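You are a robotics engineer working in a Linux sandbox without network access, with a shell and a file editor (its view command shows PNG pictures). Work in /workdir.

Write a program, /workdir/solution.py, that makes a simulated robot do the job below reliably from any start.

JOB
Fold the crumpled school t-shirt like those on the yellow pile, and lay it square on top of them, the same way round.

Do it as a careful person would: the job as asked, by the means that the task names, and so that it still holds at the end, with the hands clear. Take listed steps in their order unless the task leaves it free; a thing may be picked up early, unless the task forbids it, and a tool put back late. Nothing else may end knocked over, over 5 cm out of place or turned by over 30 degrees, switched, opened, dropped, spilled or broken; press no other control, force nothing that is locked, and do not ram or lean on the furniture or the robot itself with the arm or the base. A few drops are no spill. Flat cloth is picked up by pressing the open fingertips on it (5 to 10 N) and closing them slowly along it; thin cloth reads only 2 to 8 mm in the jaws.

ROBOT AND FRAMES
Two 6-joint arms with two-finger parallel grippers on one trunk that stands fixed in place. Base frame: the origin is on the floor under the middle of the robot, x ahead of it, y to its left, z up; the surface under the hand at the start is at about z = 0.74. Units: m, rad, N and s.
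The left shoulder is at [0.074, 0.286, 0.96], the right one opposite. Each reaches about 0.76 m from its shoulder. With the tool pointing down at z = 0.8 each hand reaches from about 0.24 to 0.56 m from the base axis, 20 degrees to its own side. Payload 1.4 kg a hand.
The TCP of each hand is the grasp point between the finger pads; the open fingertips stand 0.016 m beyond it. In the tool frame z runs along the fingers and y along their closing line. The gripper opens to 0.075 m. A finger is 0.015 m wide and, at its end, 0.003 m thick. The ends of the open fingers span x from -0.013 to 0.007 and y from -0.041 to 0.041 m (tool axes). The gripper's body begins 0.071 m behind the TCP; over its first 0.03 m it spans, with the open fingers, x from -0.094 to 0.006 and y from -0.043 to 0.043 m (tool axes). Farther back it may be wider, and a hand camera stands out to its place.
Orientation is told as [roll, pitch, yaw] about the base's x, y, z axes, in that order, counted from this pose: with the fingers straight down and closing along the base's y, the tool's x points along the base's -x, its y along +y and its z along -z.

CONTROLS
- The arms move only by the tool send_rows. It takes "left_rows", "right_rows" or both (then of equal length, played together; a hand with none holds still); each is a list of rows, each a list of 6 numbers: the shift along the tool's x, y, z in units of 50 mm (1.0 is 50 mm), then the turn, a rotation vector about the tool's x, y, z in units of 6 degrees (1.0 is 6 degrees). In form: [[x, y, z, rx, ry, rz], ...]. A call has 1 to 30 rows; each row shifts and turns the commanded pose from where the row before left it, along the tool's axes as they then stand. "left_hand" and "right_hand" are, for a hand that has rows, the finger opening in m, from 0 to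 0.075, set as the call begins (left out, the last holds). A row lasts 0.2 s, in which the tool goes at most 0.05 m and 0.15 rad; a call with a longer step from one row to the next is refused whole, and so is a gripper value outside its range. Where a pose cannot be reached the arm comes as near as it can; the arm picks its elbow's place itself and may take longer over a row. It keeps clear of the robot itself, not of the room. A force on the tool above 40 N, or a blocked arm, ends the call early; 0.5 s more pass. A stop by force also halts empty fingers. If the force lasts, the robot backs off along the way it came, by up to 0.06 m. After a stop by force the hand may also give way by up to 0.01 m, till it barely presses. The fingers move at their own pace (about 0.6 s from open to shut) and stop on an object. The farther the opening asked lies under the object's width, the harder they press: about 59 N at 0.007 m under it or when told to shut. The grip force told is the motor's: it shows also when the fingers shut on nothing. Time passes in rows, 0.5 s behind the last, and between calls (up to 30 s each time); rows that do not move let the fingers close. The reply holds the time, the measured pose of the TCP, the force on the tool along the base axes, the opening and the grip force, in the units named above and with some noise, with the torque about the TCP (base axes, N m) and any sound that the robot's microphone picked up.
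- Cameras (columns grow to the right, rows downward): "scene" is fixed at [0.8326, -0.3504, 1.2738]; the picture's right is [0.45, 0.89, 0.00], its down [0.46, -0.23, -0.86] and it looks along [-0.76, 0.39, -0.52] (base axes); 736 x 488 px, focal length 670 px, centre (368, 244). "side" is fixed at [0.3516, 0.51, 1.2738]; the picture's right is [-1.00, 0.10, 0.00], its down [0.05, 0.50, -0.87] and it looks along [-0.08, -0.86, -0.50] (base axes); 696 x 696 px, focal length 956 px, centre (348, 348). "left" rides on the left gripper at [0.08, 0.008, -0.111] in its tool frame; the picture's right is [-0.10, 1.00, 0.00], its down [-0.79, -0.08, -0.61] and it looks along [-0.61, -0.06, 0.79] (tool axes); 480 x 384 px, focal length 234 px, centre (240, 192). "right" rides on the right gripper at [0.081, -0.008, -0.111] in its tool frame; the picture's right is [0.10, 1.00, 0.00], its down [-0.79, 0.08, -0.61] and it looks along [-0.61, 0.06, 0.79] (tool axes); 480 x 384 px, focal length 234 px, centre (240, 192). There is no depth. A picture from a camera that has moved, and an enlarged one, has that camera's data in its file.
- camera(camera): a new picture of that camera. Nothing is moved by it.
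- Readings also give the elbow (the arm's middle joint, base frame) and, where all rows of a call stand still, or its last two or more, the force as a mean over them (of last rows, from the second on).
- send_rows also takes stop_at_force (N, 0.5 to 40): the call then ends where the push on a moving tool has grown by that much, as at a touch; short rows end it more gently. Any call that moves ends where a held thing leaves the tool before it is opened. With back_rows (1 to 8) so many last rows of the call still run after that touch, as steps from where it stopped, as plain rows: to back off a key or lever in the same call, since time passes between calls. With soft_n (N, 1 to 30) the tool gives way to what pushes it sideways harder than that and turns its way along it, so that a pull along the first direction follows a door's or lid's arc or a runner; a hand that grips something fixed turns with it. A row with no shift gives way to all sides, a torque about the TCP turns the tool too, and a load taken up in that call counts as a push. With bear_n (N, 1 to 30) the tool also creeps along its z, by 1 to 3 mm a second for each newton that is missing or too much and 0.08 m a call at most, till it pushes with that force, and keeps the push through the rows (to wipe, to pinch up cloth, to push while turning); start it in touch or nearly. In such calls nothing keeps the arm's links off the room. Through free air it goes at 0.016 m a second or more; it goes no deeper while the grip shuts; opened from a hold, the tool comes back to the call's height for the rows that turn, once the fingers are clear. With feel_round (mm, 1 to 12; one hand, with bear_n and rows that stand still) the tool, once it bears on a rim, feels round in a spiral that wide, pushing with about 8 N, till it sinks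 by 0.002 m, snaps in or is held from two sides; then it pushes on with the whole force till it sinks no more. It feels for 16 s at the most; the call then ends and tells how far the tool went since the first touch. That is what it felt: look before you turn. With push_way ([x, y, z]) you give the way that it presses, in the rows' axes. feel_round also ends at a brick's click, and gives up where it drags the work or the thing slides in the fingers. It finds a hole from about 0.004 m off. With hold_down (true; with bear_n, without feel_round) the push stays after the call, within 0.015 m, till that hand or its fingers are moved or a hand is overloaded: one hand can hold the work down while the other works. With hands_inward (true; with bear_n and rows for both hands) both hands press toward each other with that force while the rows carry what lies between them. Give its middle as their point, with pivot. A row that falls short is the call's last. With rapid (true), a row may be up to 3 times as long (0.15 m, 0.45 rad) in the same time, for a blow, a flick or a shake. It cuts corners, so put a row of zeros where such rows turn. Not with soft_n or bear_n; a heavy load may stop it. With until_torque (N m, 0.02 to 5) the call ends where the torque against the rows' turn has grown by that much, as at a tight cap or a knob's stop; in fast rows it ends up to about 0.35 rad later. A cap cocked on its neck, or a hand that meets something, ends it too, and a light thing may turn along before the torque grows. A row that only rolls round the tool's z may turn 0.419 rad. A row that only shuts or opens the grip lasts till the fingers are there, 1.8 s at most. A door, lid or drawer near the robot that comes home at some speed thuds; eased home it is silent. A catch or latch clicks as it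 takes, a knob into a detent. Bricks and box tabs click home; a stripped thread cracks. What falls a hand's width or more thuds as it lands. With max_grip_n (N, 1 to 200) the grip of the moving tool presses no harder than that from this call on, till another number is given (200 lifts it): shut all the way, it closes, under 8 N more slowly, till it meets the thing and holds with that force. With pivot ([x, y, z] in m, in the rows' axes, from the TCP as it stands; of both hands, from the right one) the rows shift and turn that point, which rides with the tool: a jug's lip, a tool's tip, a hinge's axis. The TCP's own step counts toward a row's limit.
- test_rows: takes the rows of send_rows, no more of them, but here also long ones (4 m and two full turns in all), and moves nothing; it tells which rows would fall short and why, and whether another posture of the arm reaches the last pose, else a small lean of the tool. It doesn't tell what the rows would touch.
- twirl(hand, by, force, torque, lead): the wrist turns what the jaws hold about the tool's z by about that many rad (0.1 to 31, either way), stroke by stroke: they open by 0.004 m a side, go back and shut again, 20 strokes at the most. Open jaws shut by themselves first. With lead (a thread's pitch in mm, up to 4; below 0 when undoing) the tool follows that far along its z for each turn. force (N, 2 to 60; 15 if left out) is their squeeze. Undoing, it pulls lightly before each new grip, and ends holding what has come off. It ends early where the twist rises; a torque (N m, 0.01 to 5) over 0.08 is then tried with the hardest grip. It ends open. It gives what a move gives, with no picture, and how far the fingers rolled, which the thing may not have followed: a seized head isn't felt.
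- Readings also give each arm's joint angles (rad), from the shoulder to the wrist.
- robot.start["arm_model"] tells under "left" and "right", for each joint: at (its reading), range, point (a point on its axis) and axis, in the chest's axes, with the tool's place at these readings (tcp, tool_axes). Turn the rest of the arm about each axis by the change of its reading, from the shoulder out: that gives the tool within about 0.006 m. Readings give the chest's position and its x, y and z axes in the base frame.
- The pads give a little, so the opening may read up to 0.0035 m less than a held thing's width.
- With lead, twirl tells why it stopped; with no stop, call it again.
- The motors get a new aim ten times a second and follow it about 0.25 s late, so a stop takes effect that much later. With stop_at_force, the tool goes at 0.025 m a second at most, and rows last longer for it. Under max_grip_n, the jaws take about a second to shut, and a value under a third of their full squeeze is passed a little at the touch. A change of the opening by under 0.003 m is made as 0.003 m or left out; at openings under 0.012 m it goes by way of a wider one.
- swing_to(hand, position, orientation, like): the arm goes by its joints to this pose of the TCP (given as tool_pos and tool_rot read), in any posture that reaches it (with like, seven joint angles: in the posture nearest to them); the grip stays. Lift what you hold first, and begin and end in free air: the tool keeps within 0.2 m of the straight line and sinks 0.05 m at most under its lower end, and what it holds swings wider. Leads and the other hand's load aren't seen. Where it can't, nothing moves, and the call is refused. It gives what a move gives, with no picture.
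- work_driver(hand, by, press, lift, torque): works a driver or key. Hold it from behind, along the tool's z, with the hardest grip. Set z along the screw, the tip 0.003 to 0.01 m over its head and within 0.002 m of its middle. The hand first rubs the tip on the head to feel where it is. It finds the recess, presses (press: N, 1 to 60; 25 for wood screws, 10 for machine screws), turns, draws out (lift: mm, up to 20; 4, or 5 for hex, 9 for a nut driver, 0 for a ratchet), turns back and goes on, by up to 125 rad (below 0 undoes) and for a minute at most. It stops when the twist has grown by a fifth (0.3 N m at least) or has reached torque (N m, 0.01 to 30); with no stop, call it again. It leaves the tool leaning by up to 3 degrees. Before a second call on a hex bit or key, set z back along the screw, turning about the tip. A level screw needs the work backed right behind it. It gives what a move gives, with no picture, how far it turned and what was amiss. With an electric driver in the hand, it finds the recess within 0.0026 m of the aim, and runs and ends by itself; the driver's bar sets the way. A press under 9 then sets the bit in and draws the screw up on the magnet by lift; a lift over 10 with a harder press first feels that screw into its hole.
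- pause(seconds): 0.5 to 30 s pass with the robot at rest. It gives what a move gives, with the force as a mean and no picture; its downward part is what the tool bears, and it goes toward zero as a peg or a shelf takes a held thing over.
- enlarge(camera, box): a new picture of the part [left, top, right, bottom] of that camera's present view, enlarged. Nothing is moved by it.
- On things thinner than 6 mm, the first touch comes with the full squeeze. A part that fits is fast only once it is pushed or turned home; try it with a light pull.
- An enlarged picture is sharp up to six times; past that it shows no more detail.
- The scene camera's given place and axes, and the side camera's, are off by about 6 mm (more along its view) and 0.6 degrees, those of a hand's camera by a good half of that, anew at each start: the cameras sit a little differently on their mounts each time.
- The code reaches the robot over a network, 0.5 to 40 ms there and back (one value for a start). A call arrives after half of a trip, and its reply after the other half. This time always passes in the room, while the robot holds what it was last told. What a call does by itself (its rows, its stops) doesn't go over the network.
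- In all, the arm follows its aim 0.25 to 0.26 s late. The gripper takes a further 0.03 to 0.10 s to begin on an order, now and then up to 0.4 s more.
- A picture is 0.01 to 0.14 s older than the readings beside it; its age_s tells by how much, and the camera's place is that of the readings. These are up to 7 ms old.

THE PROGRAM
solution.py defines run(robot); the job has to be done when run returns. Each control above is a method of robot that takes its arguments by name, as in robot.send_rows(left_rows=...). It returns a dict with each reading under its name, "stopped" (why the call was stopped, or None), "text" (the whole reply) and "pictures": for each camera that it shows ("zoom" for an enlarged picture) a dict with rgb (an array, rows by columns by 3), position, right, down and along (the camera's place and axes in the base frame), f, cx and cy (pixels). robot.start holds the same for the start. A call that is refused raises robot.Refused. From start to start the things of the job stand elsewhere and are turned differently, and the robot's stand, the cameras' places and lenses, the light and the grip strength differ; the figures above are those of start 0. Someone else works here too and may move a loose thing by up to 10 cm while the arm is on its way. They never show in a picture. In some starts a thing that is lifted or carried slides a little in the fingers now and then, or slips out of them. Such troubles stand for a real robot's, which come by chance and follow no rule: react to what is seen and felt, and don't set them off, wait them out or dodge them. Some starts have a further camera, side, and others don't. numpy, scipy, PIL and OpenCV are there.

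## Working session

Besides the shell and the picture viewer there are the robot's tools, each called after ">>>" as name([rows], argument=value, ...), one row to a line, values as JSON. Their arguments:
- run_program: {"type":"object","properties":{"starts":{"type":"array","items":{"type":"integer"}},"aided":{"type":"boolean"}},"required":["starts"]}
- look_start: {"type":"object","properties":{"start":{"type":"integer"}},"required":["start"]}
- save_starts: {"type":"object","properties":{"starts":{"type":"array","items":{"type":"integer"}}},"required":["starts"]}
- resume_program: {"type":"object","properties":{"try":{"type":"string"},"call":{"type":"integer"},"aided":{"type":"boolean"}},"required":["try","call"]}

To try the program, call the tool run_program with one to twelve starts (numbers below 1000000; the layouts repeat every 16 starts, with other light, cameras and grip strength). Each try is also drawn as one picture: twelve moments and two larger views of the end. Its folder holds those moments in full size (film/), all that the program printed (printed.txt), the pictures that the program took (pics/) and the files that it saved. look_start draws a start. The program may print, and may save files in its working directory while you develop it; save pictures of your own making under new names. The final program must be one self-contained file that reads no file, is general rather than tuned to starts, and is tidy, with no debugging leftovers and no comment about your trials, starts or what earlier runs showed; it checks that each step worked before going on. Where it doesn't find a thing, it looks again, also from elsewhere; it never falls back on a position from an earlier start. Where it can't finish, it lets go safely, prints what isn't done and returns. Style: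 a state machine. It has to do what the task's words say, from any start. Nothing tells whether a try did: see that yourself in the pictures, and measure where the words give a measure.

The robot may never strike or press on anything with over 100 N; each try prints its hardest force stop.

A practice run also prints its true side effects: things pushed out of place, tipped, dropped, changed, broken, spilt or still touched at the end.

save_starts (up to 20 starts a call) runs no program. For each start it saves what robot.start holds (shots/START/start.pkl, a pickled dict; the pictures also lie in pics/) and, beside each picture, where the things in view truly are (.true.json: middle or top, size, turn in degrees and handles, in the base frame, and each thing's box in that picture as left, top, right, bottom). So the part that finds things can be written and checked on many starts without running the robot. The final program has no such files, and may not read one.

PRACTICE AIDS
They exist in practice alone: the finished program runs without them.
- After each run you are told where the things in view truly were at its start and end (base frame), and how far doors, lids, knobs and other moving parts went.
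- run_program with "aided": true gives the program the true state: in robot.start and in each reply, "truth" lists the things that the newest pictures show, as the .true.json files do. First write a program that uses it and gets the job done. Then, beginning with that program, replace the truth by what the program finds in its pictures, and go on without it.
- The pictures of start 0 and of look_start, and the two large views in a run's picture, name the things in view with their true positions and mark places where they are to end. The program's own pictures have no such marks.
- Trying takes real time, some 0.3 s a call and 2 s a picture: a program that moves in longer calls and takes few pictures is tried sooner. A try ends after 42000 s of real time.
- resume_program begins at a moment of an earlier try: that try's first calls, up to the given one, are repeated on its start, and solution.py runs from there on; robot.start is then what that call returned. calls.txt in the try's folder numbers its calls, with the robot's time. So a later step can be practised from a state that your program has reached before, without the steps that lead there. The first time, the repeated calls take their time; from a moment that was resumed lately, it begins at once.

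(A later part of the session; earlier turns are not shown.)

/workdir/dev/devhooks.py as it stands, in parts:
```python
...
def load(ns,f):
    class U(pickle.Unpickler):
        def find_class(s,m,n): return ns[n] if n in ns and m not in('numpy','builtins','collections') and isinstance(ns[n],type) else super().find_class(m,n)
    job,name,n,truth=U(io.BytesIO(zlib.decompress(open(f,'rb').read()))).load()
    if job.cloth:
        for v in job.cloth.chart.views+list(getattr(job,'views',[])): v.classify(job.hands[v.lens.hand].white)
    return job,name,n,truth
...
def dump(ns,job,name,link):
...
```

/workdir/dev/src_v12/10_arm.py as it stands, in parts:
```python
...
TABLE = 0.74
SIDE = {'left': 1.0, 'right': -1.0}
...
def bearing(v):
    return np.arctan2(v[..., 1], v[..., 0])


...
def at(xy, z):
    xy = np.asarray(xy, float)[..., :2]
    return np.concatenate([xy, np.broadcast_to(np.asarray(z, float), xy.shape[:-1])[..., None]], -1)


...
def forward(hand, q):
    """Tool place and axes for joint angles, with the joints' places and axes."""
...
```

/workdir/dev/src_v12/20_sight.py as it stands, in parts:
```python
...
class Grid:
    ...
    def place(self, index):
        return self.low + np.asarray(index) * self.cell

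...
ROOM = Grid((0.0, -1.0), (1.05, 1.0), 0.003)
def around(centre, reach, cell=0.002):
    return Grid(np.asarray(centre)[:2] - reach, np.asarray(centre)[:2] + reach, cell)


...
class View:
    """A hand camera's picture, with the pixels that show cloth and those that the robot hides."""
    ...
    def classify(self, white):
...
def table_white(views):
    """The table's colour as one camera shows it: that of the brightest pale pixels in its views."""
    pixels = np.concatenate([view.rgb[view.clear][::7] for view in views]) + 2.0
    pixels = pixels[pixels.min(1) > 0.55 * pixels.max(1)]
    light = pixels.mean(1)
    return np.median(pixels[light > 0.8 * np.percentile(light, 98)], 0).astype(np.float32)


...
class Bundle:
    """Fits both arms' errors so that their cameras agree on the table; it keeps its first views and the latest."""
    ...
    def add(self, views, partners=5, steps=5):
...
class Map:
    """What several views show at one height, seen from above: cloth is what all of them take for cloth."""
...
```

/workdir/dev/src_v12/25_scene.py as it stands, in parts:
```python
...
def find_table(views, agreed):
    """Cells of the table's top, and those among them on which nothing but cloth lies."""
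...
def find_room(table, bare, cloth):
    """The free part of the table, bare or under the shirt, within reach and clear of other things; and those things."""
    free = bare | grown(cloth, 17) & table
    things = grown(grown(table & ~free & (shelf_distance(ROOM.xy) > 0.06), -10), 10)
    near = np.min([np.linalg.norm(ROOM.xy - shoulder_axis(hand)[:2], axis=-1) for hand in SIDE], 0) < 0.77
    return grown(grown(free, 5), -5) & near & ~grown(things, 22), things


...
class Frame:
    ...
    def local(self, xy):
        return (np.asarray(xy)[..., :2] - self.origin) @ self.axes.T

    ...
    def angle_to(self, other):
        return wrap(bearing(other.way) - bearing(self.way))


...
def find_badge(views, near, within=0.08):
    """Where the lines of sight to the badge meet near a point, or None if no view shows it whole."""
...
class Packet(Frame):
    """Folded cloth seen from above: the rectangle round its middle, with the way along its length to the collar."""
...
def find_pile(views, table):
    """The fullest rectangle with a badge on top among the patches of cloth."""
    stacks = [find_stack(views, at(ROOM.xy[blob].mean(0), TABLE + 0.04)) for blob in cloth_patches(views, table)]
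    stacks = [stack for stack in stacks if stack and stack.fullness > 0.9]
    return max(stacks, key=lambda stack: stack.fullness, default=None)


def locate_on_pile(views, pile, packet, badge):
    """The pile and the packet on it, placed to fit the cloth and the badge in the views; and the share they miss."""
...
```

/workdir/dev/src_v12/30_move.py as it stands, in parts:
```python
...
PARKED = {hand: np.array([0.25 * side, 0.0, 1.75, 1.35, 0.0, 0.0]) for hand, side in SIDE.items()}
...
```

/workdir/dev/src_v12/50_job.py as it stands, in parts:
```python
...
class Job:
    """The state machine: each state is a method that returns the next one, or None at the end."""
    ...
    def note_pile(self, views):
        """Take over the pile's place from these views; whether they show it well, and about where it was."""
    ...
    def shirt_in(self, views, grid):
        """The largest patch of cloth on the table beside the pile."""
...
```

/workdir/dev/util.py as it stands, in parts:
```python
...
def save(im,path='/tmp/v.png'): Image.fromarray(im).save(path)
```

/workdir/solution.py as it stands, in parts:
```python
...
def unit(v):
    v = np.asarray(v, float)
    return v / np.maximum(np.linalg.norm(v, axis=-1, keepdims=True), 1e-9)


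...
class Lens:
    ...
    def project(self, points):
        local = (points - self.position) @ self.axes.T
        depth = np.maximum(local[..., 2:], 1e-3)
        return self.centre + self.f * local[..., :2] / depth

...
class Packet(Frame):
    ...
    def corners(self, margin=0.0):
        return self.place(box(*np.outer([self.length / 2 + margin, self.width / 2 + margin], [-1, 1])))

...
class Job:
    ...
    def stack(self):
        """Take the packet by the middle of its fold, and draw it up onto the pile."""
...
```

```bash
cd /workdir && cat dev/src/20_sight.py
```

```text
# ---------------------------------------------------------------- pictures and maps

# The open gripper in the left hand's picture, in focal lengths from the centre; mirrored for the right.
GRIPPER_OUTLINE = (np.array([(172, 154), (188, 164), (190, 294), (228, 292), (230, 266), (294, 262), (285, 152),
                             (301, 144), (440, 272), (424, 320), (396, 420), (98, 420), (102, 342), (50, 284)])
                   - [240, 192]) / 233.6


def disc(radius):
    size = 2 * int(round(radius)) + 1
    return cv2.getStructuringElement(cv2.MORPH_ELLIPSE, (size, size))


def grown(mask, radius):
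    """The mask widened by so many cells, or narrowed for a radius below zero."""
    change = cv2.dilate if radius > 0 else cv2.erode
    return change(mask.astype(np.uint8), disc(abs(radius))) > 0


def blur(image, sigma):
    return cv2.GaussianBlur(image.astype(np.float32), (0, 0), sigma)


class Grid:
    """Square cells over a part of the table; rows run along x and columns along y."""

    def __init__(self, low, high, cell):
        self.low, self.cell = np.array(low, float), cell
        self.shape = tuple(np.ceil((np.array(high) - self.low) / cell).astype(int))
        self.xy = self.place(np.moveaxis(np.indices(self.shape), 0, -1))

    def place(self, index):
        return self.low + np.asarray(index) * self.cell

    def index(self, xy):
        return (np.asarray(xy)[..., :2] - self.low) / self.cell

    def sample(self, layer, xy, order=1):
        return ndimage.map_coordinates(layer.astype(np.float32), np.moveaxis(self.index(xy), -1, 0), order=order)

    def fill(self, polygon):
        mask = np.zeros(self.shape, np.uint8)
        cv2.fillPoly(mask, [np.round(self.index(polygon)[:, ::-1] * 16).astype(np.int32)], 1, shift=4)
        return mask > 0

    def outline(self, mask):
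        contours = cv2.findContours(mask.astype(np.uint8), cv2.RETR_EXTERNAL, cv2.CHAIN_APPROX_NONE)[0]
        return self.place(max(contours, key=cv2.contourArea)[:, 0, ::-1])


ROOM = Grid((0.0, -1.0), (1.05, 1.0), 0.003)


def around(centre, reach, cell=0.002):
    return Grid(np.asarray(centre)[:2] - reach, np.asarray(centre)[:2] + reach, cell)


class Lens:
    """Where a hand's camera stood for a picture: as it was given, and corrected by an offset."""

    def __init__(self, arm, picture):
        self.hand, self.read = arm.hand, arm.read
        self.f, self.centre = picture['f'], np.array([picture['cx'], picture['cy']]) - 0.5
        self.given = np.array(picture['position']), np.array([picture[k] for k in ('right', 'down', 'along')])
        self.basis = error_basis(arm.hand, *arm.read)
        self.correct(self.basis @ arm.errors)

    def correct(self, offset):
        self.offset = offset
        R = turn(offset[3:])
        self.pivot = self.read[0] + offset[:3]
        self.position, self.axes = self.pivot + R @ (self.given[0] - self.read[0]), self.given[1] @ R.T

    def project(self, points):
        local = (points - self.position) @ self.axes.T
        depth = np.maximum(local[..., 2:], 1e-3)
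        return self.centre + self.f * local[..., :2] / depth

    def ground(self, pixels):
        """Where pixels meet the table, and how that changes with the offset."""
        rays = at((pixels - self.centre) / self.f, 1.0) @ self.axes
        points = self.position + rays * (TABLE - self.position[2]) / rays[:, 2:]
        slopes = rays[:, :2] / rays[:, 2:]
        slide = np.concatenate([np.broadcast_to(np.eye(2), (len(rays), 2, 2)), -slopes[..., None]], 2)
        swing = np.swapaxes(np.cross(np.eye(3), (points - self.pivot)[:, None]), 1, 2)
        return points[:, :2], np.concatenate([slide, slide @ swing], 2)


class View:
    """A hand camera's picture, with the pixels that show cloth and those that the robot hides."""

    def __init__(self, hand, picture, arms):
        self.lens, self.rgb = Lens(arms[hand], picture), np.asarray(picture['rgb'])
        self.clear = ~self._own_parts(arms[OTHER[hand]])

    def flat(self, layer, grid, z=TABLE):
        pixels = self.lens.project(at(grid.xy, z)).astype(np.float32)
        return cv2.remap(layer.astype(np.float32), pixels, None, cv2.INTER_LINEAR)

    def quality(self, grid, z=TABLE):
        """For each cell, the squared sine of the angle under which it is seen; zero where it is not."""
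        rays = at(grid.xy, z) - self.lens.position
        return rays[..., 2] ** 2 / dot(rays, rays) * (self.flat(self.clear, grid, z) > 0.99)

    def cover(self, solids):
        """The pixels that convex solids cover, each given by points."""
        lens, mask = self.lens, np.zeros(self.rgb.shape[:2], np.uint8)
        for points in solids:
            points = points[(points - lens.position) @ lens.axes[2] > 0.03]
            if len(points) > 2:
                cv2.fillConvexPoly(mask, cv2.convexHull((16 * lens.project(points)).astype(np.int32)), 1, shift=4)
        return mask > 0

    def _own_parts(self, other):
        ring = at(heading(np.linspace(0, 2 * np.pi, 12, endpoint=False)), 0.0)
        shell = np.r_[ring, np.roll(ring, 1, 1), np.roll(ring, 2, 1)] * (BALLS[:, 4, None, None] + 0.016)
        spheres = balls(other.hand, inverse(other.hand, *other.read)[0])[:, None] + shell
        solids = [spheres[GRIPPER].reshape(-1, 3), *spheres[GRIPPER.stop:]]
        solids.append(np.stack(np.meshgrid(*np.linspace(*SHELF, 12).T), -1).reshape(-1, 3))
        hidden = self.cover(solids).astype(np.uint8)
        outline = self.lens.centre + self.lens.f * GRIPPER_OUTLINE * [SIDE[self.lens.hand], 1]
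        cv2.fillPoly(hidden, [outline.astype(np.int32)], 1)
        cv2.polylines(hidden, [outline.astype(np.int32)], True, 1, 12)
        hidden[[0, -1]] = hidden[:, [0, -1]] = 1
        return hidden > 0

    def classify(self, white):
        self.colour = (blur(self.rgb, 0.7) + 2) / white
        red, green, blue = np.moveaxis(self.colour, -1, 0)
        self.light = self.colour.mean(-1)
        self.pale = self.colour.min(-1) > 0.72 * self.colour.max(-1)
        self.cloth = (blue < 0.72 * green) & (green > 0.68 * red) & (self.light > 0.06)
        self.badge = (green > 1.1 * red) & (blue < 0.85 * green) & (self.light > 0.15)
        self.cloth |= self.badge


def table_white(views):
    """The table's colour as one camera shows it: that of the brightest pale pixels in its views."""
    pixels = np.concatenate([view.rgb[view.clear][::7] for view in views]) + 2.0
    pixels = pixels[pixels.min(1) > 0.55 * pixels.max(1)]
    light = pixels.mean(1)
    return np.median(pixels[light > 0.8 * np.percentile(light, 98)], 0).astype(np.float32)


class Grain:
    """The faint mottling of the bare table that a view shows, seen from above."""

    def __init__(self, view):
        self.lens, self.lens_then = view.lens, copy.copy(view.lens)
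        bare = view.clear & ~grown(view.cloth, 5)
        bare &= grown(grown(view.pale & (view.light > 0.58), 3), -7)
        self.seen = seen = view.flat(bare, ROOM) > 0.99
        level = view.flat(np.log(view.rgb.mean(-1) + 3), ROOM) * seen
        wide = blur(seen, 6) + 1e-6
        fine = (blur(level, 1.2) / (blur(seen, 1.2) + 1e-6) - blur(level, 6) / wide) * seen
        self.pattern = np.clip(4000 * (fine - blur(fine, 6) / wide) * seen, -120, 120).astype(np.int8)

    def pixels(self, cells):
        return self.lens_then.project(at(ROOM.place(cells), TABLE))

    def link(self, other, half=14, reach=24):
        """Pixels of both views that show the same patches of the table, or None."""
        size, edge, pairs = (2 * half, 2 * half), half + reach, []
        usable = (cv2.blur(self.seen * 1.0, size) > 0.8) & (cv2.blur(other.seen * 1.0, size) > 0.5)
        usable[:edge] = usable[-edge:] = usable[:, :edge] = usable[:, -edge:] = False
        one, two = self.pattern.astype(np.float32), other.pattern.astype(np.float32)
        for i, j in np.argwhere(usable[::half, ::half]) * half:
            patch = one[i - half:i + half, j - half:j + half]
            if (np.abs(patch) == 120).mean() > 0.03:
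                continue
            score = cv2.matchTemplate(two[i - edge:i + edge, j - edge:j + edge], patch, cv2.TM_CCORR_NORMED)
            _, best, _, (u, v) = cv2.minMaxLoc(score)
            if best > 0.55 and 0 < min(u, v) and max(u, v) < 2 * reach:
                before, after = score[[v - 1, v], [u, u - 1]], score[[v + 1, v], [u, u + 1]]
                shift = np.array([v, u]) - reach + 0.5 * (before - after) / (before + after - 2 * best - 1e-9)
                pairs.append([i, j, i + shift[0], j + shift[1]])
        if len(pairs) < 4:
            return None
        here, there = np.reshape(pairs, (-1, 2, 2)).swapaxes(0, 1).copy() - 0.5
        model, agreed = cv2.estimateAffinePartial2D(here, there, ransacReprojThreshold=2.5)
        if model is None or agreed.sum() < 4:
            return None
        return self, other, self.pixels(here[agreed[:, 0] > 0]), other.pixels(there[agreed[:, 0] > 0])


class Bundle:
    """Fits both arms' errors so that their cameras agree on the table; it keeps its first views and the latest."""

    def __init__(self, arms, views):
        self.arms, self.kept = arms, len(views)
        for _ in range(2):
            self.grains, self.links = [], []
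            self.add(views, len(views), 8)

    def add(self, views, partners=5, steps=5):
        for new in map(Grain, views):
            nearest = sorted(self.grains, key=lambda old: -(old.seen & new.seen).sum())[:partners]
            self.links += filter(None, map(new.link, nearest))
            self.grains.append(new)
        self.grains[self.kept:-14] = []
        self.links = [link for link in self.links if link[0] in self.grains and link[1] in self.grains]
        self._fit(steps)

    def _fit(self, steps):
        count, lenses = len(ERROR_SPREAD), [grain.lens for grain in self.grains]
        rows = {grain: np.arange(6 * k, 6 * k + 6) for k, grain in enumerate(self.grains)}
        basis = np.concatenate([np.kron([lens.hand == hand for hand in SIDE], lens.basis) for lens in lenses])
        spread, play = np.tile(ERROR_SPREAD, 2) ** 2, np.tile([0.0008] * 3 + [0.0035] * 3, (len(lenses), 1)) ** 2
        offsets, strays = np.concatenate([lens.offset for lens in lenses]), np.ones((len(lenses), 1))
        for step in range(steps):
            prior = np.linalg.inv(basis * spread @ basis.T + np.diag((play * strays).ravel()))
            normal, pull, agreed = prior.copy(), prior @ offsets, [np.zeros((0, 2))]
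            for one, two, here, there in self.links:
                (a, slope_a), (b, slope_b) = one.lens.ground(here), two.lens.ground(there)
                miss = np.linalg.norm(a - b, axis=1)
                weight = 1 / (1 + (miss / max(0.002, 0.02 * 0.5 ** step)) ** 2) / 0.003 ** 2
                slope, both = np.concatenate([slope_a, -slope_b], 2), np.r_[rows[one], rows[two]]
                normal[np.ix_(both, both)] += np.einsum('nia,nib->ab', slope * weight[:, None, None], slope)
                pull[both] += np.einsum('n,nia,ni->a', weight, slope, a - b)
                agreed.append(a[miss < 0.003] if np.median(miss) < 0.003 else a[:0])
            offsets = offsets - np.linalg.solve(normal, pull)
            errors = spread * (basis.T @ prior @ offsets)
            strays = np.maximum(((offsets - basis @ errors).reshape(-1, 6) ** 2 / play).mean(1, keepdims=True) / 2, 1)
            for lens, offset in zip(lenses, offsets.reshape(-1, 6)):
                lens.correct(offset)
        self.arms['left'].errors, self.arms['right'].errors = errors[:count], errors[count:]
        self.agreed = np.concatenate(agreed)


class Map:
    """What several views show at one height, seen from above: cloth is what all of them take for cloth."""

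    def __init__(self, views, grid, z=TABLE + 0.004):
        self.grid, self.views = grid, views
        self.seen = np.zeros(grid.shape, bool)
        bare, best = np.zeros(grid.shape, bool), np.zeros(grid.shape)
        self.colour, self.badge = np.zeros(grid.shape + (3,), np.float32), np.zeros(grid.shape, bool)
        for view in views:
            quality = view.quality(grid, z)
            seen = quality > 0.06
            self.seen |= seen
            bare |= seen & (view.flat(view.cloth, grid, z) < 0.5)
            better = seen & (quality > best)
            best[better] = quality[better]
            self.colour[better] = view.flat(view.colour, grid, z)[better]
            self.badge |= seen & (view.flat(view.badge, grid, z) > 0.5)
        self.cloth = grown(grown(self.seen & ~bare, -1), 1)
        self.badge &= self.cloth

    def blobs(self, least=0.006):
        labels, count = ndimage.label(grown(self.cloth, 1))
        masks = [ndimage.binary_fill_holes(self.cloth & (labels == k + 1)) for k in range(count)
                 if (labels == k + 1).sum() * self.grid.cell ** 2 > least]
        return sorted(masks, key=np.sum, reverse=True)
```

```bash
cd /workdir && cat > dev/replay.py <<'EOF'
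"""replay.py RUN START...: redo the perception of the last stage of unaided tries; pickles views, pile and packet to /tmp/rp"""
import sys,glob,json,os,pickle,numpy as np
from PIL import Image
sys.path.insert(0,'/workdir')
import importlib; sol=importlib.import_module(os.environ.get('MOD','solution')); globals().update({k:v for k,v in vars(sol).items() if k!='run' and not k.startswith('__')})
np.set_printoptions(precision=3,suppress=True,linewidth=200)
def pic(f):
    d=json.load(open(f[:-4]+'.json')); d['rgb']=np.asarray(Image.open(f).convert('RGB')); return d
def readpose(hand,d):
    side=SIDE[hand]; A=np.array([[-0.1*side,0.995,0],[-0.785,-0.079*side,-0.615],[-0.612,-0.061*side,0.789]])
    C=np.array([d[k] for k in('right','down','along')]); R=Rotation.from_matrix(C.T@A).as_matrix()
    return np.array(d['position'])-R@np.array([0.08,0.008*side,-0.111]),R
def one(run):
    calls=[l.split() for l in open(run+'/calls.txt')]; cams=[int(c[0]) for c in calls if c[-1]=='camera']
    fs=[f for f in sorted(glob.glob(run+'/pics/*.png'),key=lambda f:int(os.path.basename(f).split('_')[0])) if not os.path.basename(f).startswith('000')]
    rounds=[]
    for f,n in zip(fs,cams):
        if rounds and n-rounds[-1][-1][1]==1: rounds[-1].append((f,n))
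        else: rounds.append([(f,n)])
    class R0: start={h+k:v for h in SIDE for k,v in (('_tool_pos',[.3,.3*SIDE[h],1]),('_tool_rot',[0,0,0]),('_width',.075),('_force',[0,0,0]))}
    job=Job(R0()); arms=job.hands.arms
    def take(r):
        P={('left' if f.endswith('left.png') else 'right'):pic(f) for f,n in r}
        for h in SIDE: arms[h].read=readpose(h,P[h]) if h in P else forward(h,PARKED[h])[:2]
        vs=[View(h,P[h],arms) for h in P]
        for v in vs:
            if arms[v.lens.hand].white is not None: v.classify(arms[v.lens.hand].white)
        return vs
    views=sum((take(r) for r in rounds[:7]),[])
    for h,arm in arms.items():
        own=[v for v in views if v.lens.hand==h]; arm.white=table_white(own)
        for v in own: v.classify(arm.white)
    bundle=Bundle(arms,views); job.table,bare=find_table(views,bundle.agreed); job.pile=find_pile(views,job.table)
    job.free,job.things=find_room(job.table,bare,Map(views,ROOM).cloth)
    for i in range(7,25,3):
        more=sum((take(r) for r in rounds[i:i+3]),[]); bundle.add(more); p=find_pile(more,job.table)
        if p: job.pile=p; break
    groups=[]
    for r in rounds[10:]:
        if groups and r[0][1]-groups[-1][-1][-1][1]<=3: groups[-1].append(r)
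        else: groups.append([r])
    out=[]; packet=None; groups=groups[-13:]
    for g in groups:
        parts=[g]
        if len(g)>3 and all(len(r)==1 for r in g[:3]): parts=[g[:3],g[3:]]
        for part in parts:
            vs=sum((take(r) for r in part),[]); bundle.add(vs); call=part[0][0][1]; kind='other'
            b=find_badge(vs,at(job.pile.place(job.pile.badge),job.pile.top),0.12)
            onpile=len(part)==3 and all(len(r)==1 for r in part) and b is not None
            if onpile and part is not g: job.note_pile(vs); kind='pile'
            elif onpile and packet is not None and b[2]>job.pile.top+0.006: kind='stacked'
            else:
                try:
                    c=job.shirt_in(vs,ROOM); c=job.shirt_in(vs,around(c.centre,.42)); bb=c.badge(.012)
                    if bb is not None:
                        p=Packet(c.grid,c.mask,bb,TABLE+.02)
                        if p.length<0.3: packet=p; kind='packet'
                except Setback: pass
            if kind!='other':
                keep=[copy.copy(v) for v in vs]
                for v in keep: v.lens=copy.copy(v.lens)
                out.append((kind,call,keep,job.pile,packet))
                if kind=='packet': print(call,kind,np.array([packet.length,packet.width,packet.fullness,packet.overhang]),packet.badge)
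                if kind=='pile': print(call,kind,job.pile.origin,np.array([bearing(job.pile.way),job.pile.length,job.pile.width,job.pile.top]),job.pile.badge)
                if kind=='stacked':
                    badge=find_badge(vs,at(job.pile.place(packet.badge),job.pile.top+0.015),0.12)
                    pile,pk,missed=locate_on_pile(vs,job.pile,packet,badge)
                    shift,askew=pk.local(pile.place((0.002,0))),pk.angle_to(pile)
                    print(call,kind,'badge',job.pile.local(badge),round(badge[2]-job.pile.top,3),'pile moved',job.pile.local(pile.origin),'shift',shift,round(askew,3),'error',round(np.linalg.norm(shift)+0.11*abs(askew),3),'missed',round(missed,3))
    os.makedirs('/tmp/rp',exist_ok=True); pickle.dump(out,open('/tmp/rp/%s.pkl'%os.path.basename(run),'wb'))
for s in sys.argv[2:]:
    print('==',s); one(f'/workdir/runs/{sys.argv[1]}_start{s}')
EOF
export OMP_NUM_THREADS=1 OPENBLAS_NUM_THREADS=1; (python dev/replay.py 043 111 112 113 114 115 117 > /tmp/a.txt 2>&1 &  python dev/replay.py 043 118 119 120 121 122 140 > /tmp/b.txt 2>&1; wait); cat /tmp/a.txt /tmp/b.txt
```

```text
== 111
112 pile [ 0.296 -0.413] [0.033 0.21  0.177 0.773] [-0.031  0.002]
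118 packet [0.225 0.179 0.995 0.01 ] [-0.024  0.008]
128 packet [0.217 0.175 0.995 0.012] [-0.02   0.007]
139 stacked badge [-0.022  0.009] 0.024 pile moved [0. 0.] shift [ 0.001 -0.006] -0.07 error 0.014 missed 0.082
160 stacked badge [-0.021  0.001] 0.023 pile moved [0. 0.] shift [0.    0.006] -0.018 error 0.008 missed 0.085
== 112
147 pile [ 0.35  -0.464] [0.027 0.21  0.178 0.775] [-0.032  0.001]
153 packet [0.217 0.187 0.997 0.011] [-0.023 -0.004]
165 packet [0.214 0.188 0.996 0.01 ] [-0.02  -0.005]
175 packet [0.215 0.189 0.998 0.012] [-0.021 -0.006]
186 stacked badge [-0.028 -0.015] 0.025 pile moved [0.017 0.   ] shift [0.025 0.006] -0.07 error 0.033 missed 0.092
198 stacked badge [-0.002 -0.   ] 0.026 pile moved [-0.005  0.   ] shift [-0.024 -0.006] 0.087 error 0.035 missed 0.093
210 stacked badge [-0.013 -0.003] 0.024 pile moved [-0.005  0.   ] shift [-0.016 -0.003] 0.053 error 0.022 missed 0.111
222 stacked badge [-0.013 -0.003] 0.024 pile moved [-0.005  0.   ] shift [-0.016 -0.003] 0.07 error 0.024 missed 0.108
243 stacked badge [-0.01  -0.003] 0.025 pile moved [-0.005  0.   ] shift [-0.019 -0.003] 0.053 error 0.025 missed 0.089
== 113
164 pile [ 0.352 -0.712] [0.021 0.207 0.179 0.776] [-0.032  0.001]
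170 packet [0.217 0.181 0.989 0.01 ] [-0.023  0.003]
179 packet [0.209 0.181 0.993 0.011] [-0.022 -0.004]
189 packet [0.211 0.183 0.988 0.009] [-0.023 -0.003]
200 stacked badge [-0.029 -0.006] 0.022 pile moved [0. 0.] shift [0.003 0.003] 0.018 error 0.006 missed 0.061
221 stacked badge [-0.026 -0.012] 0.021 pile moved [0. 0.] shift [0.006 0.009] 0.018 error 0.012 missed 0.052
== 114
187 pile [ 0.299 -0.414] [0.031 0.21  0.177 0.775] [-0.031  0.002]
193 packet [0.222 0.188 0.992 0.008] [-0.025  0.009]
202 packet [0.217 0.189 0.991 0.009] [-0.023  0.011]
213 stacked badge [-0.026  0.006] 0.02 pile moved [0. 0.] shift [0.002 0.002] -0.035 error 0.007 missed 0.096
234 stacked badge [-0.026 -0.007] 0.021 pile moved [0. 0.] shift [0.002 0.015] -0.035 error 0.019 missed 0.103
246 stacked badge [-0.023  0.013] 0.021 pile moved [0. 0.] shift [-0.001 -0.007] -0.018 error 0.009 missed 0.074
== 115
283 pile [ 0.297 -0.717] [0.016 0.212 0.181 0.776] [-0.032  0.001]
289 packet [0.225 0.183 0.988 0.011] [-0.019  0.011]
298 packet [0.221 0.185 0.978 0.016] [-0.018  0.009]
309 stacked badge [-0.016 -0.01 ] 0.021 pile moved [0. 0.] shift [-0.002  0.02 ] 0.228 error 0.045 missed 0.069
321 stacked badge [-0.013  0.01 ] 0.026 pile moved [0. 0.] shift [-0.002  0.002] 0.07 error 0.011 missed 0.076
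342 stacked badge [-0.016  0.004] 0.023 pile moved [0. 0.] shift [0.    0.008] 0.07 error 0.016 missed 0.065
== 117
481 pile [ 0.402 -0.668] [0.03  0.21  0.18  0.775] [-0.033  0.002]
487 packet [0.227 0.176 0.998 0.012] [-0.018 -0.001]
496 packet [0.224 0.184 0.996 0.01 ] [-0.009 -0.008]
506 pile [ 0.402 -0.668] [0.03  0.21  0.18  0.775] [-0.033  0.002]
512 packet [0.227 0.185 0.952 0.011] [-0.01  -0.007]
521 stacked badge [-0.005 -0.038] 0.025 pile moved [0. 0.] shift [-0.009  0.032] 0.105 error 0.045 missed 0.064
533 stacked badge [-0.007 -0.006] 0.025 pile moved [0. 0.] shift [-0.005  0.004] -0.052 error 0.012 missed 0.119
554 stacked badge [-0.006 -0.013] 0.023 pile moved [0. 0.] shift [-0.005  0.011] 0.018 error 0.014 missed 0.105
== 118
171 pile [ 0.4   -0.514] [0.019 0.208 0.179 0.775] [-0.031  0.002]
177 packet [0.221 0.189 0.997 0.011] [-0.02   0.002]
186 packet [0.218 0.189 0.998 0.012] [-0.018  0.003]
196 packet [0.218 0.19  0.997 0.009] [-0.018  0.002]
207 stacked badge [-0.021 -0.003] 0.025 pile moved [0. 0.] shift [0.    0.005] 0.018 error 0.007 missed 0.093
228 stacked badge [-0.018 -0.005] 0.023 pile moved [0. 0.] shift [-0.001  0.008] 0.053 error 0.013 missed 0.08
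== 119
111 pile [ 0.397 -0.413] [0.025 0.207 0.176 0.777] [-0.031  0.001]
117 packet [0.218 0.182 0.991 0.01 ] [-0.028 -0.001]
126 packet [0.213 0.184 0.99  0.01 ] [-0.021 -0.007]
138 stacked badge [-0.028 -0.007] 0.028 pile moved [0. 0.] shift [0.006 0.002] 0.087 error 0.016 missed 0.092
150 stacked badge [-0.02  -0.004] 0.026 pile moved [0. 0.] shift [-0.001 -0.001] -0.018 error 0.004 missed 0.072
171 stacked badge [-0.023 -0.004] 0.024 pile moved [0. 0.] shift [0.001 0.   ] 0.035 error 0.005 missed 0.081
== 120
182 pile [ 0.401 -0.315] [0.02  0.208 0.176 0.779] [-0.032  0.002]
188 packet [0.213 0.185 1.    0.011] [-0.02   0.013]
197 packet [0.211 0.186 0.999 0.012] [-0.02  0.01]
208 stacked badge [-0.027  0.006] 0.02 pile moved [0. 0.] shift [0.007 0.002] 0.053 error 0.013 missed 0.078
220 stacked badge [-0.017  0.007] 0.021 pile moved [0. 0.] shift [-0.003  0.002] -0.018 error 0.005 missed 0.062
241 stacked badge [-0.018  0.01 ] 0.019 pile moved [0. 0.] shift [-0.    -0.001] -0.035 error 0.005 missed 0.071
== 121
158 pile [ 0.3   -0.117] [0.021 0.211 0.177 0.778] [-0.03 -0.  ]
164 packet [0.224 0.184 0.996 0.012] [-0.02  -0.007]
173 packet [0.221 0.184 0.976 0.015] [-0.021 -0.011]
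182 packet [0.224 0.185 0.974 0.017] [-0.018 -0.01 ]
192 stacked badge [-0.022 -0.012] 0.024 pile moved [0. 0.] shift [-0.     0.003] 0.158 error 0.02 missed 0.131
204 stacked badge [-0.015 -0.007] 0.021 pile moved [0. 0.] shift [-0.007 -0.002] 0.087 error 0.017 missed 0.074
225 stacked badge [-0.014 -0.008] 0.019 pile moved [0. 0.] shift [-0.005 -0.001] 0.105 error 0.017 missed 0.091
== 122
352 pile [ 0.401 -0.714] [0.029 0.206 0.18  0.776] [-0.032  0.001]
470 pile [ 0.4   -0.713] [0.024 0.206 0.181 0.776] [-0.033  0.001]
476 packet [0.215 0.192 0.997 0.01 ] [-0.024 -0.003]
485 packet [0.216 0.194 0.996 0.01 ] [-0.022 -0.003]
495 packet [0.216 0.195 0.994 0.009] [-0.02  -0.003]
506 stacked badge [-0.014 -0.003] 0.022 pile moved [0. 0.] shift [-0.006  0.001] 0.035 error 0.01 missed 0.093
527 stacked badge [-0.011 -0.002] 0.023 pile moved [0. 0.] shift [-0.009  0.002] 0.018 error 0.012 missed 0.069
== 140
133 pile [ 0.682 -0.257] [0.801 0.204 0.179 0.774] [-0.033  0.001]
139 packet [0.219 0.188 0.995 0.01 ] [-0.03   0.008]
148 packet [0.205 0.191 0.998 0.012] [-0.029  0.009]
157 packet [0.21  0.188 0.995 0.012] [-0.028  0.011]
168 packet [0.209 0.191 0.997 0.012] [-0.029  0.011]
183 stacked badge [-0.03   0.007] 0.031 pile moved [0. 0.] shift [-0.006 -0.005] -0.35 error 0.046 missed 0.115
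195 stacked badge [-0.031 -0.001] 0.031 pile moved [0. 0.] shift [-0.  0.] -0.368 error 0.041 missed 0.139
207 stacked badge [-0.025  0.001] 0.031 pile moved [0. 0.] shift [-0.008  0.003] -0.297 error 0.042 missed 0.12
219 stacked badge [-0.038  0.005] 0.029 pile moved [0. 0.] shift [0.007 0.01 ] 0.105 error 0.023 missed 0.137
240 stacked badge [-0.034  0.005] 0.028 pile moved [0. 0.] shift [0.003 0.007] 0.018 error 0.009 missed 0.111
```

```bash
cd /workdir && cat > dev/overlay.py <<'EOF'
"""overlay.py START:CALL ... : draw the fitted pile and packet in the stacked views, and rectified views"""
import sys,glob,pickle,os,numpy as np
from PIL import Image,ImageDraw
sys.path.insert(0,'/workdir')
import solution as sol; globals().update({k:v for k,v in vars(sol).items() if k!='run' and not k.startswith('__')})
rows=[]
for a in sys.argv[1:]:
    s,c=a.split(':'); data=pickle.load(open(glob.glob(f'/tmp/rp/*_start{s}.pkl')[-1],'rb'))
    kind,call,vs,pile0,packet=[d for d in data if d[1]==int(c)][0]; T=[]
    z=pile0.top+0.018 if kind=='stacked' else pile0.top if kind=='pile' else TABLE+0.018
    if kind=='stacked':
        badge=find_badge(vs,at(pile0.place(packet.badge),pile0.top+0.015),0.12); pile,pk,missed=locate_on_pile(vs,pile0,packet,badge)
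    ref=packet if kind=='packet' else pile0
    for v in vs[:3]:
        im=v.rgb.copy(); S=3; cen=v.lens.project(at(ref.origin,z)); x0,y0=int(cen[0])-110,int(cen[1])-110
        im=Image.fromarray(im).crop((x0,y0,x0+220,y0+220)).resize((330,330),Image.BICUBIC); d=ImageDraw.Draw(im)
        def draw(P,col): q=(v.lens.project(P)+.5-(x0,y0))*1.5; d.line([tuple(p) for p in np.r_[q,q[:1]]],fill=col)
        if kind!='packet':
            draw(at(pile0.corners(),TABLE),(0,255,255)); draw(at(pile0.corners(),pile0.top),(0,255,255))
        if kind=='stacked': draw(at(pile.corners(),TABLE),(255,0,0)); draw(at(pk.corners(),pk.top),(0,0,255))
        d.text((3,3),a,fill=(255,0,0)); T.append(im)
    u=np.arange(0.15,-0.15,-0.001); L=np.stack(np.meshgrid(u,u,indexing='ij'),-1)
    for v in vs[:3]:
        px=v.lens.project(at(ref.place(L),z)).astype('f4'); im=Image.fromarray(cv2.remap(v.rgb,px,None,cv2.INTER_CUBIC)); d=ImageDraw.Draw(im)
        l,w=ref.length/2*1000,ref.width/2*1000; d.rectangle((150-w,150-l,150+w,150+l),outline=(255,0,0)); T.append(im)
    rows.append(T)
out=Image.new('RGB',(1890,330*len(rows)))
for j,T in enumerate(rows):
    x=0
    for t in T: out.paste(t,(x,330*j)); x+=t.size[0]
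out.save('/tmp/v.png')
EOF
python dev/overlay.py 112:147 112:175 112:186 112:198 112:243
```

```text
(no output)
```

View /tmp/v.png

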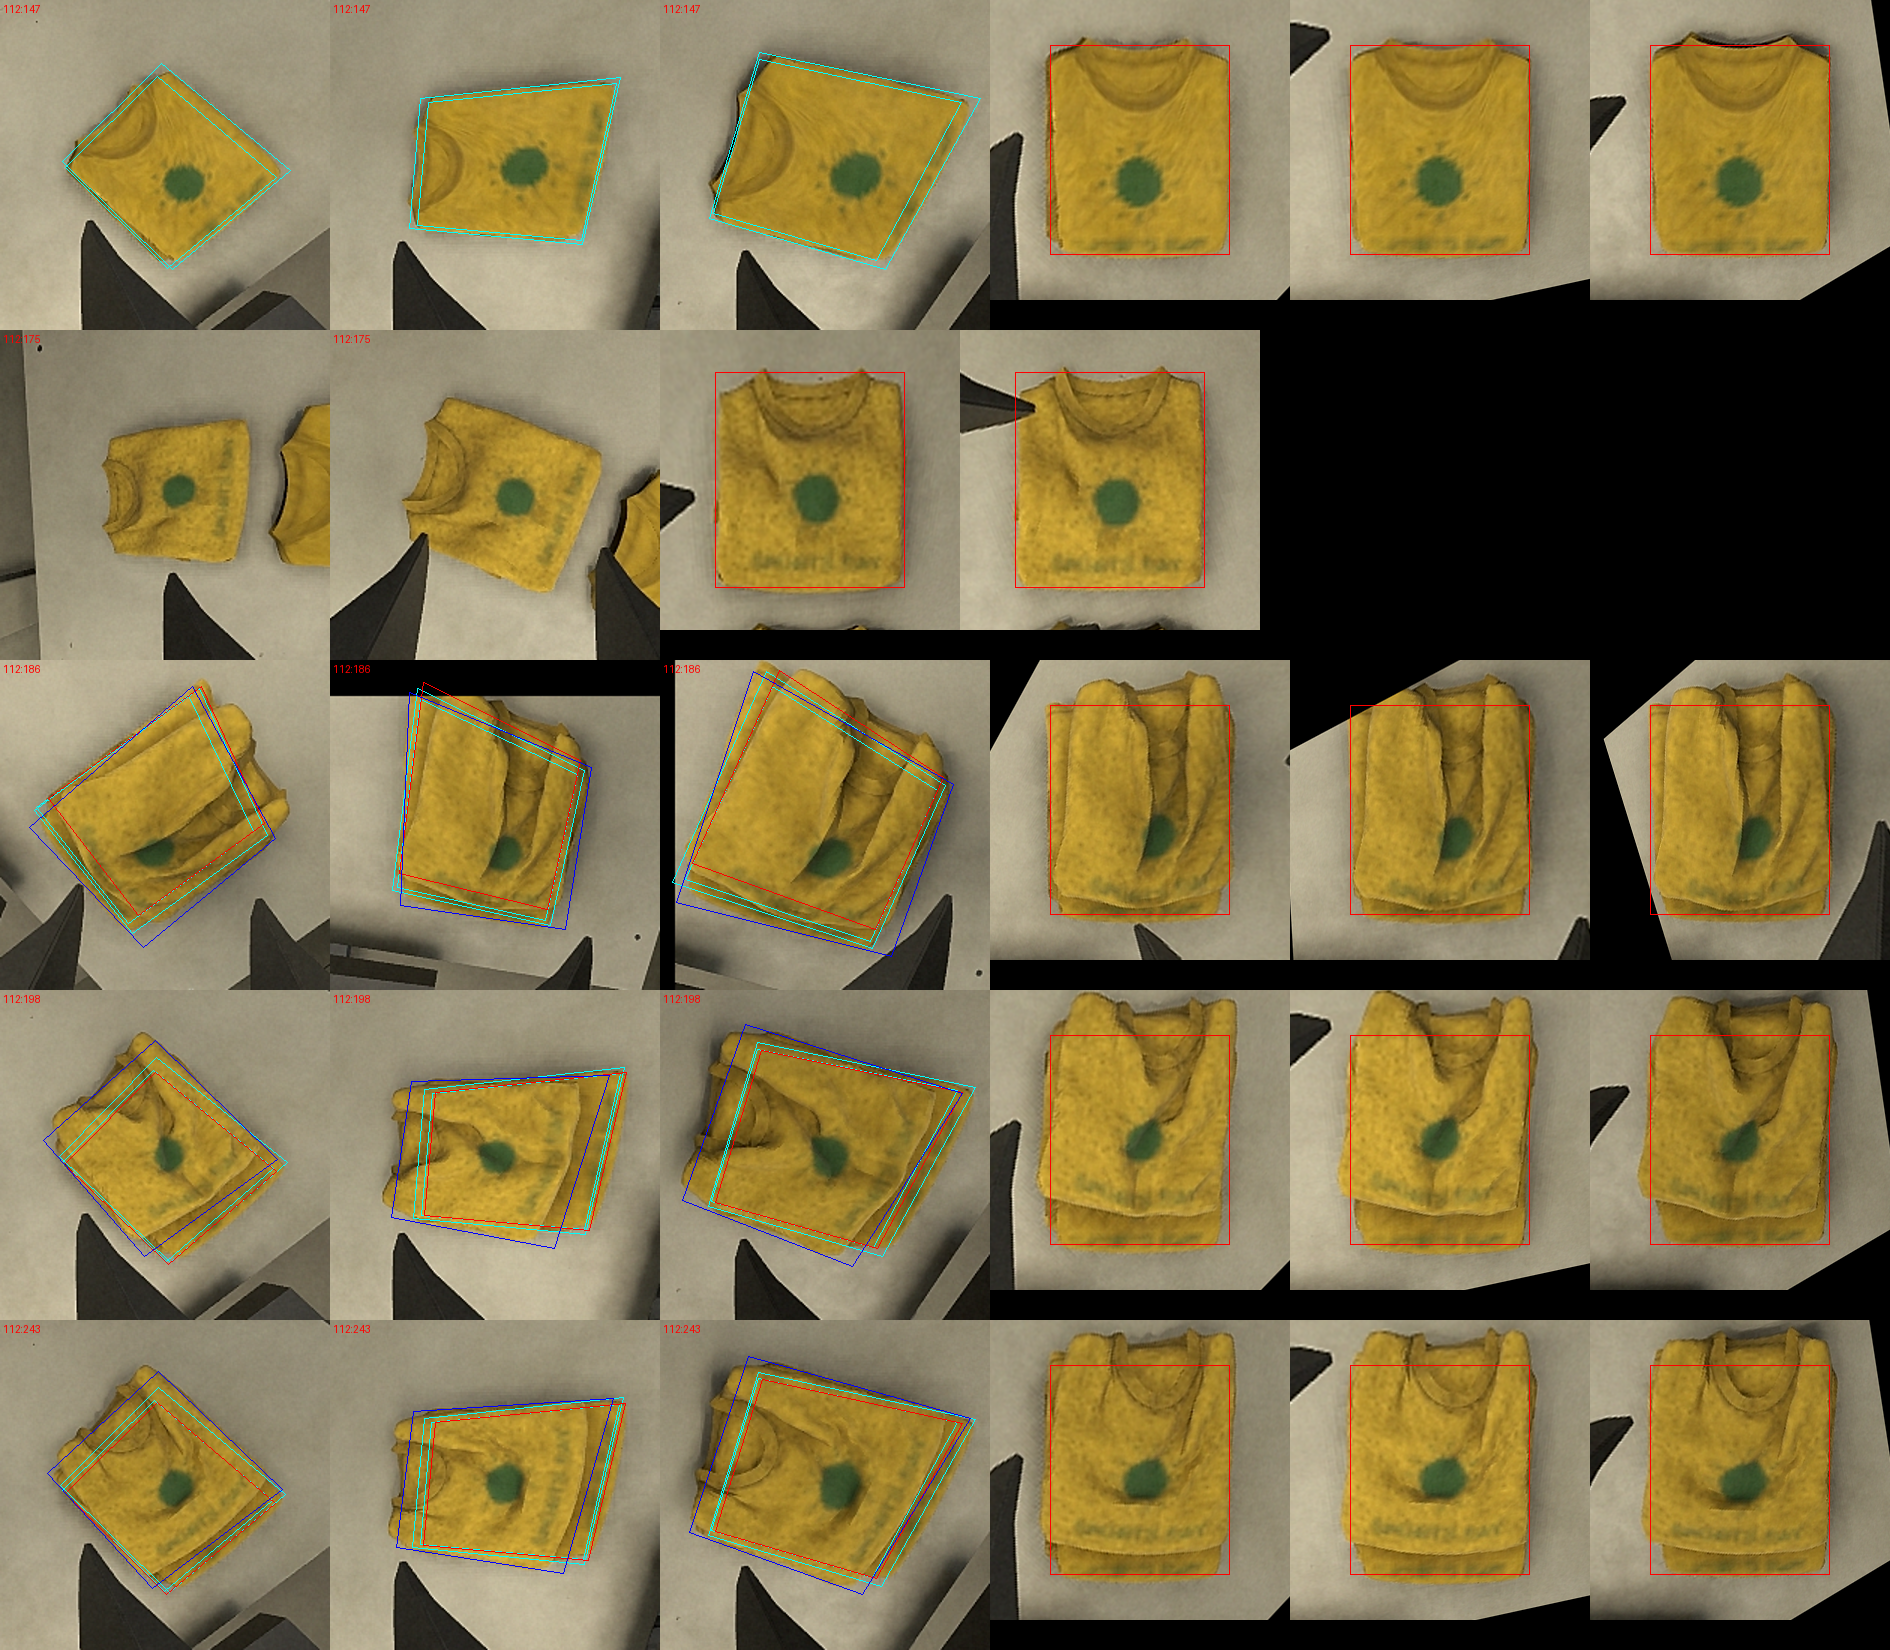

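```bash
cd /workdir && cat > dev/rect.py <<'EOF'
"""rect.py START... : rectified best view of the last packet look and every stacked look, with the pile's outline"""
import sys,glob,pickle,os,numpy as np
from PIL import Image,ImageDraw
sys.path.insert(0,'/workdir')
import solution as sol; globals().update({k:v for k,v in vars(sol).items() if k!='run' and not k.startswith('__')})
rows=[]
for s in sys.argv[1:]:
    data=pickle.load(open(sorted(glob.glob(f'/tmp/rp/*_start{s}.pkl'))[-1],'rb')); T=[]
    last=max(i for i,d in enumerate(data) if d[0]=='packet')
    for kind,call,vs,pile0,packet in data[last:]:
        if kind=='pile': continue
        z=pile0.top+0.015 if kind=='stacked' else TABLE+0.018; ref=packet if kind=='packet' else pile0
        u=np.arange(0.155,-0.155,-0.001); L=np.stack(np.meshgrid(u,u,indexing='ij'),-1); P=at(ref.place(L),z)
        v=max(vs,key=lambda v:-unit(at(ref.origin,z)-v.lens.position)[2]+ndimage.map_coordinates(v.clear*1.0,v.lens.project(P[30:-30:10,30:-30:10]).reshape(-1,2)[:,::-1].T,order=0).mean()*3)
        im=Image.fromarray(cv2.remap(v.rgb,v.lens.project(P).astype('f4'),None,cv2.INTER_CUBIC)); d=ImageDraw.Draw(im)
        l,w=pile0.length/2*1000,pile0.width/2*1000; d.rectangle((155-w,155-l,155+w,155+l),outline=(255,0,0)); d.rectangle((130-w,130-l,180+w,180+l),outline=(0,0,255)); d.text((3,3),f'{s}:{call} {kind}',fill=(255,0,0)); T.append(im)
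    rows.append(T)
out=Image.new('RGB',(310*max(map(len,rows)),310*len(rows)))
for j,T in enumerate(rows):
    for i,t in enumerate(T): out.paste(t,(310*i,310*j))
out.save('/tmp/v.png')
EOF
python dev/rect.py 111 113 114 115 117 140; cp /tmp/v.png /tmp/v1.png; python dev/rect.py 118 119 120 121 122
```

```text
(no output)
```

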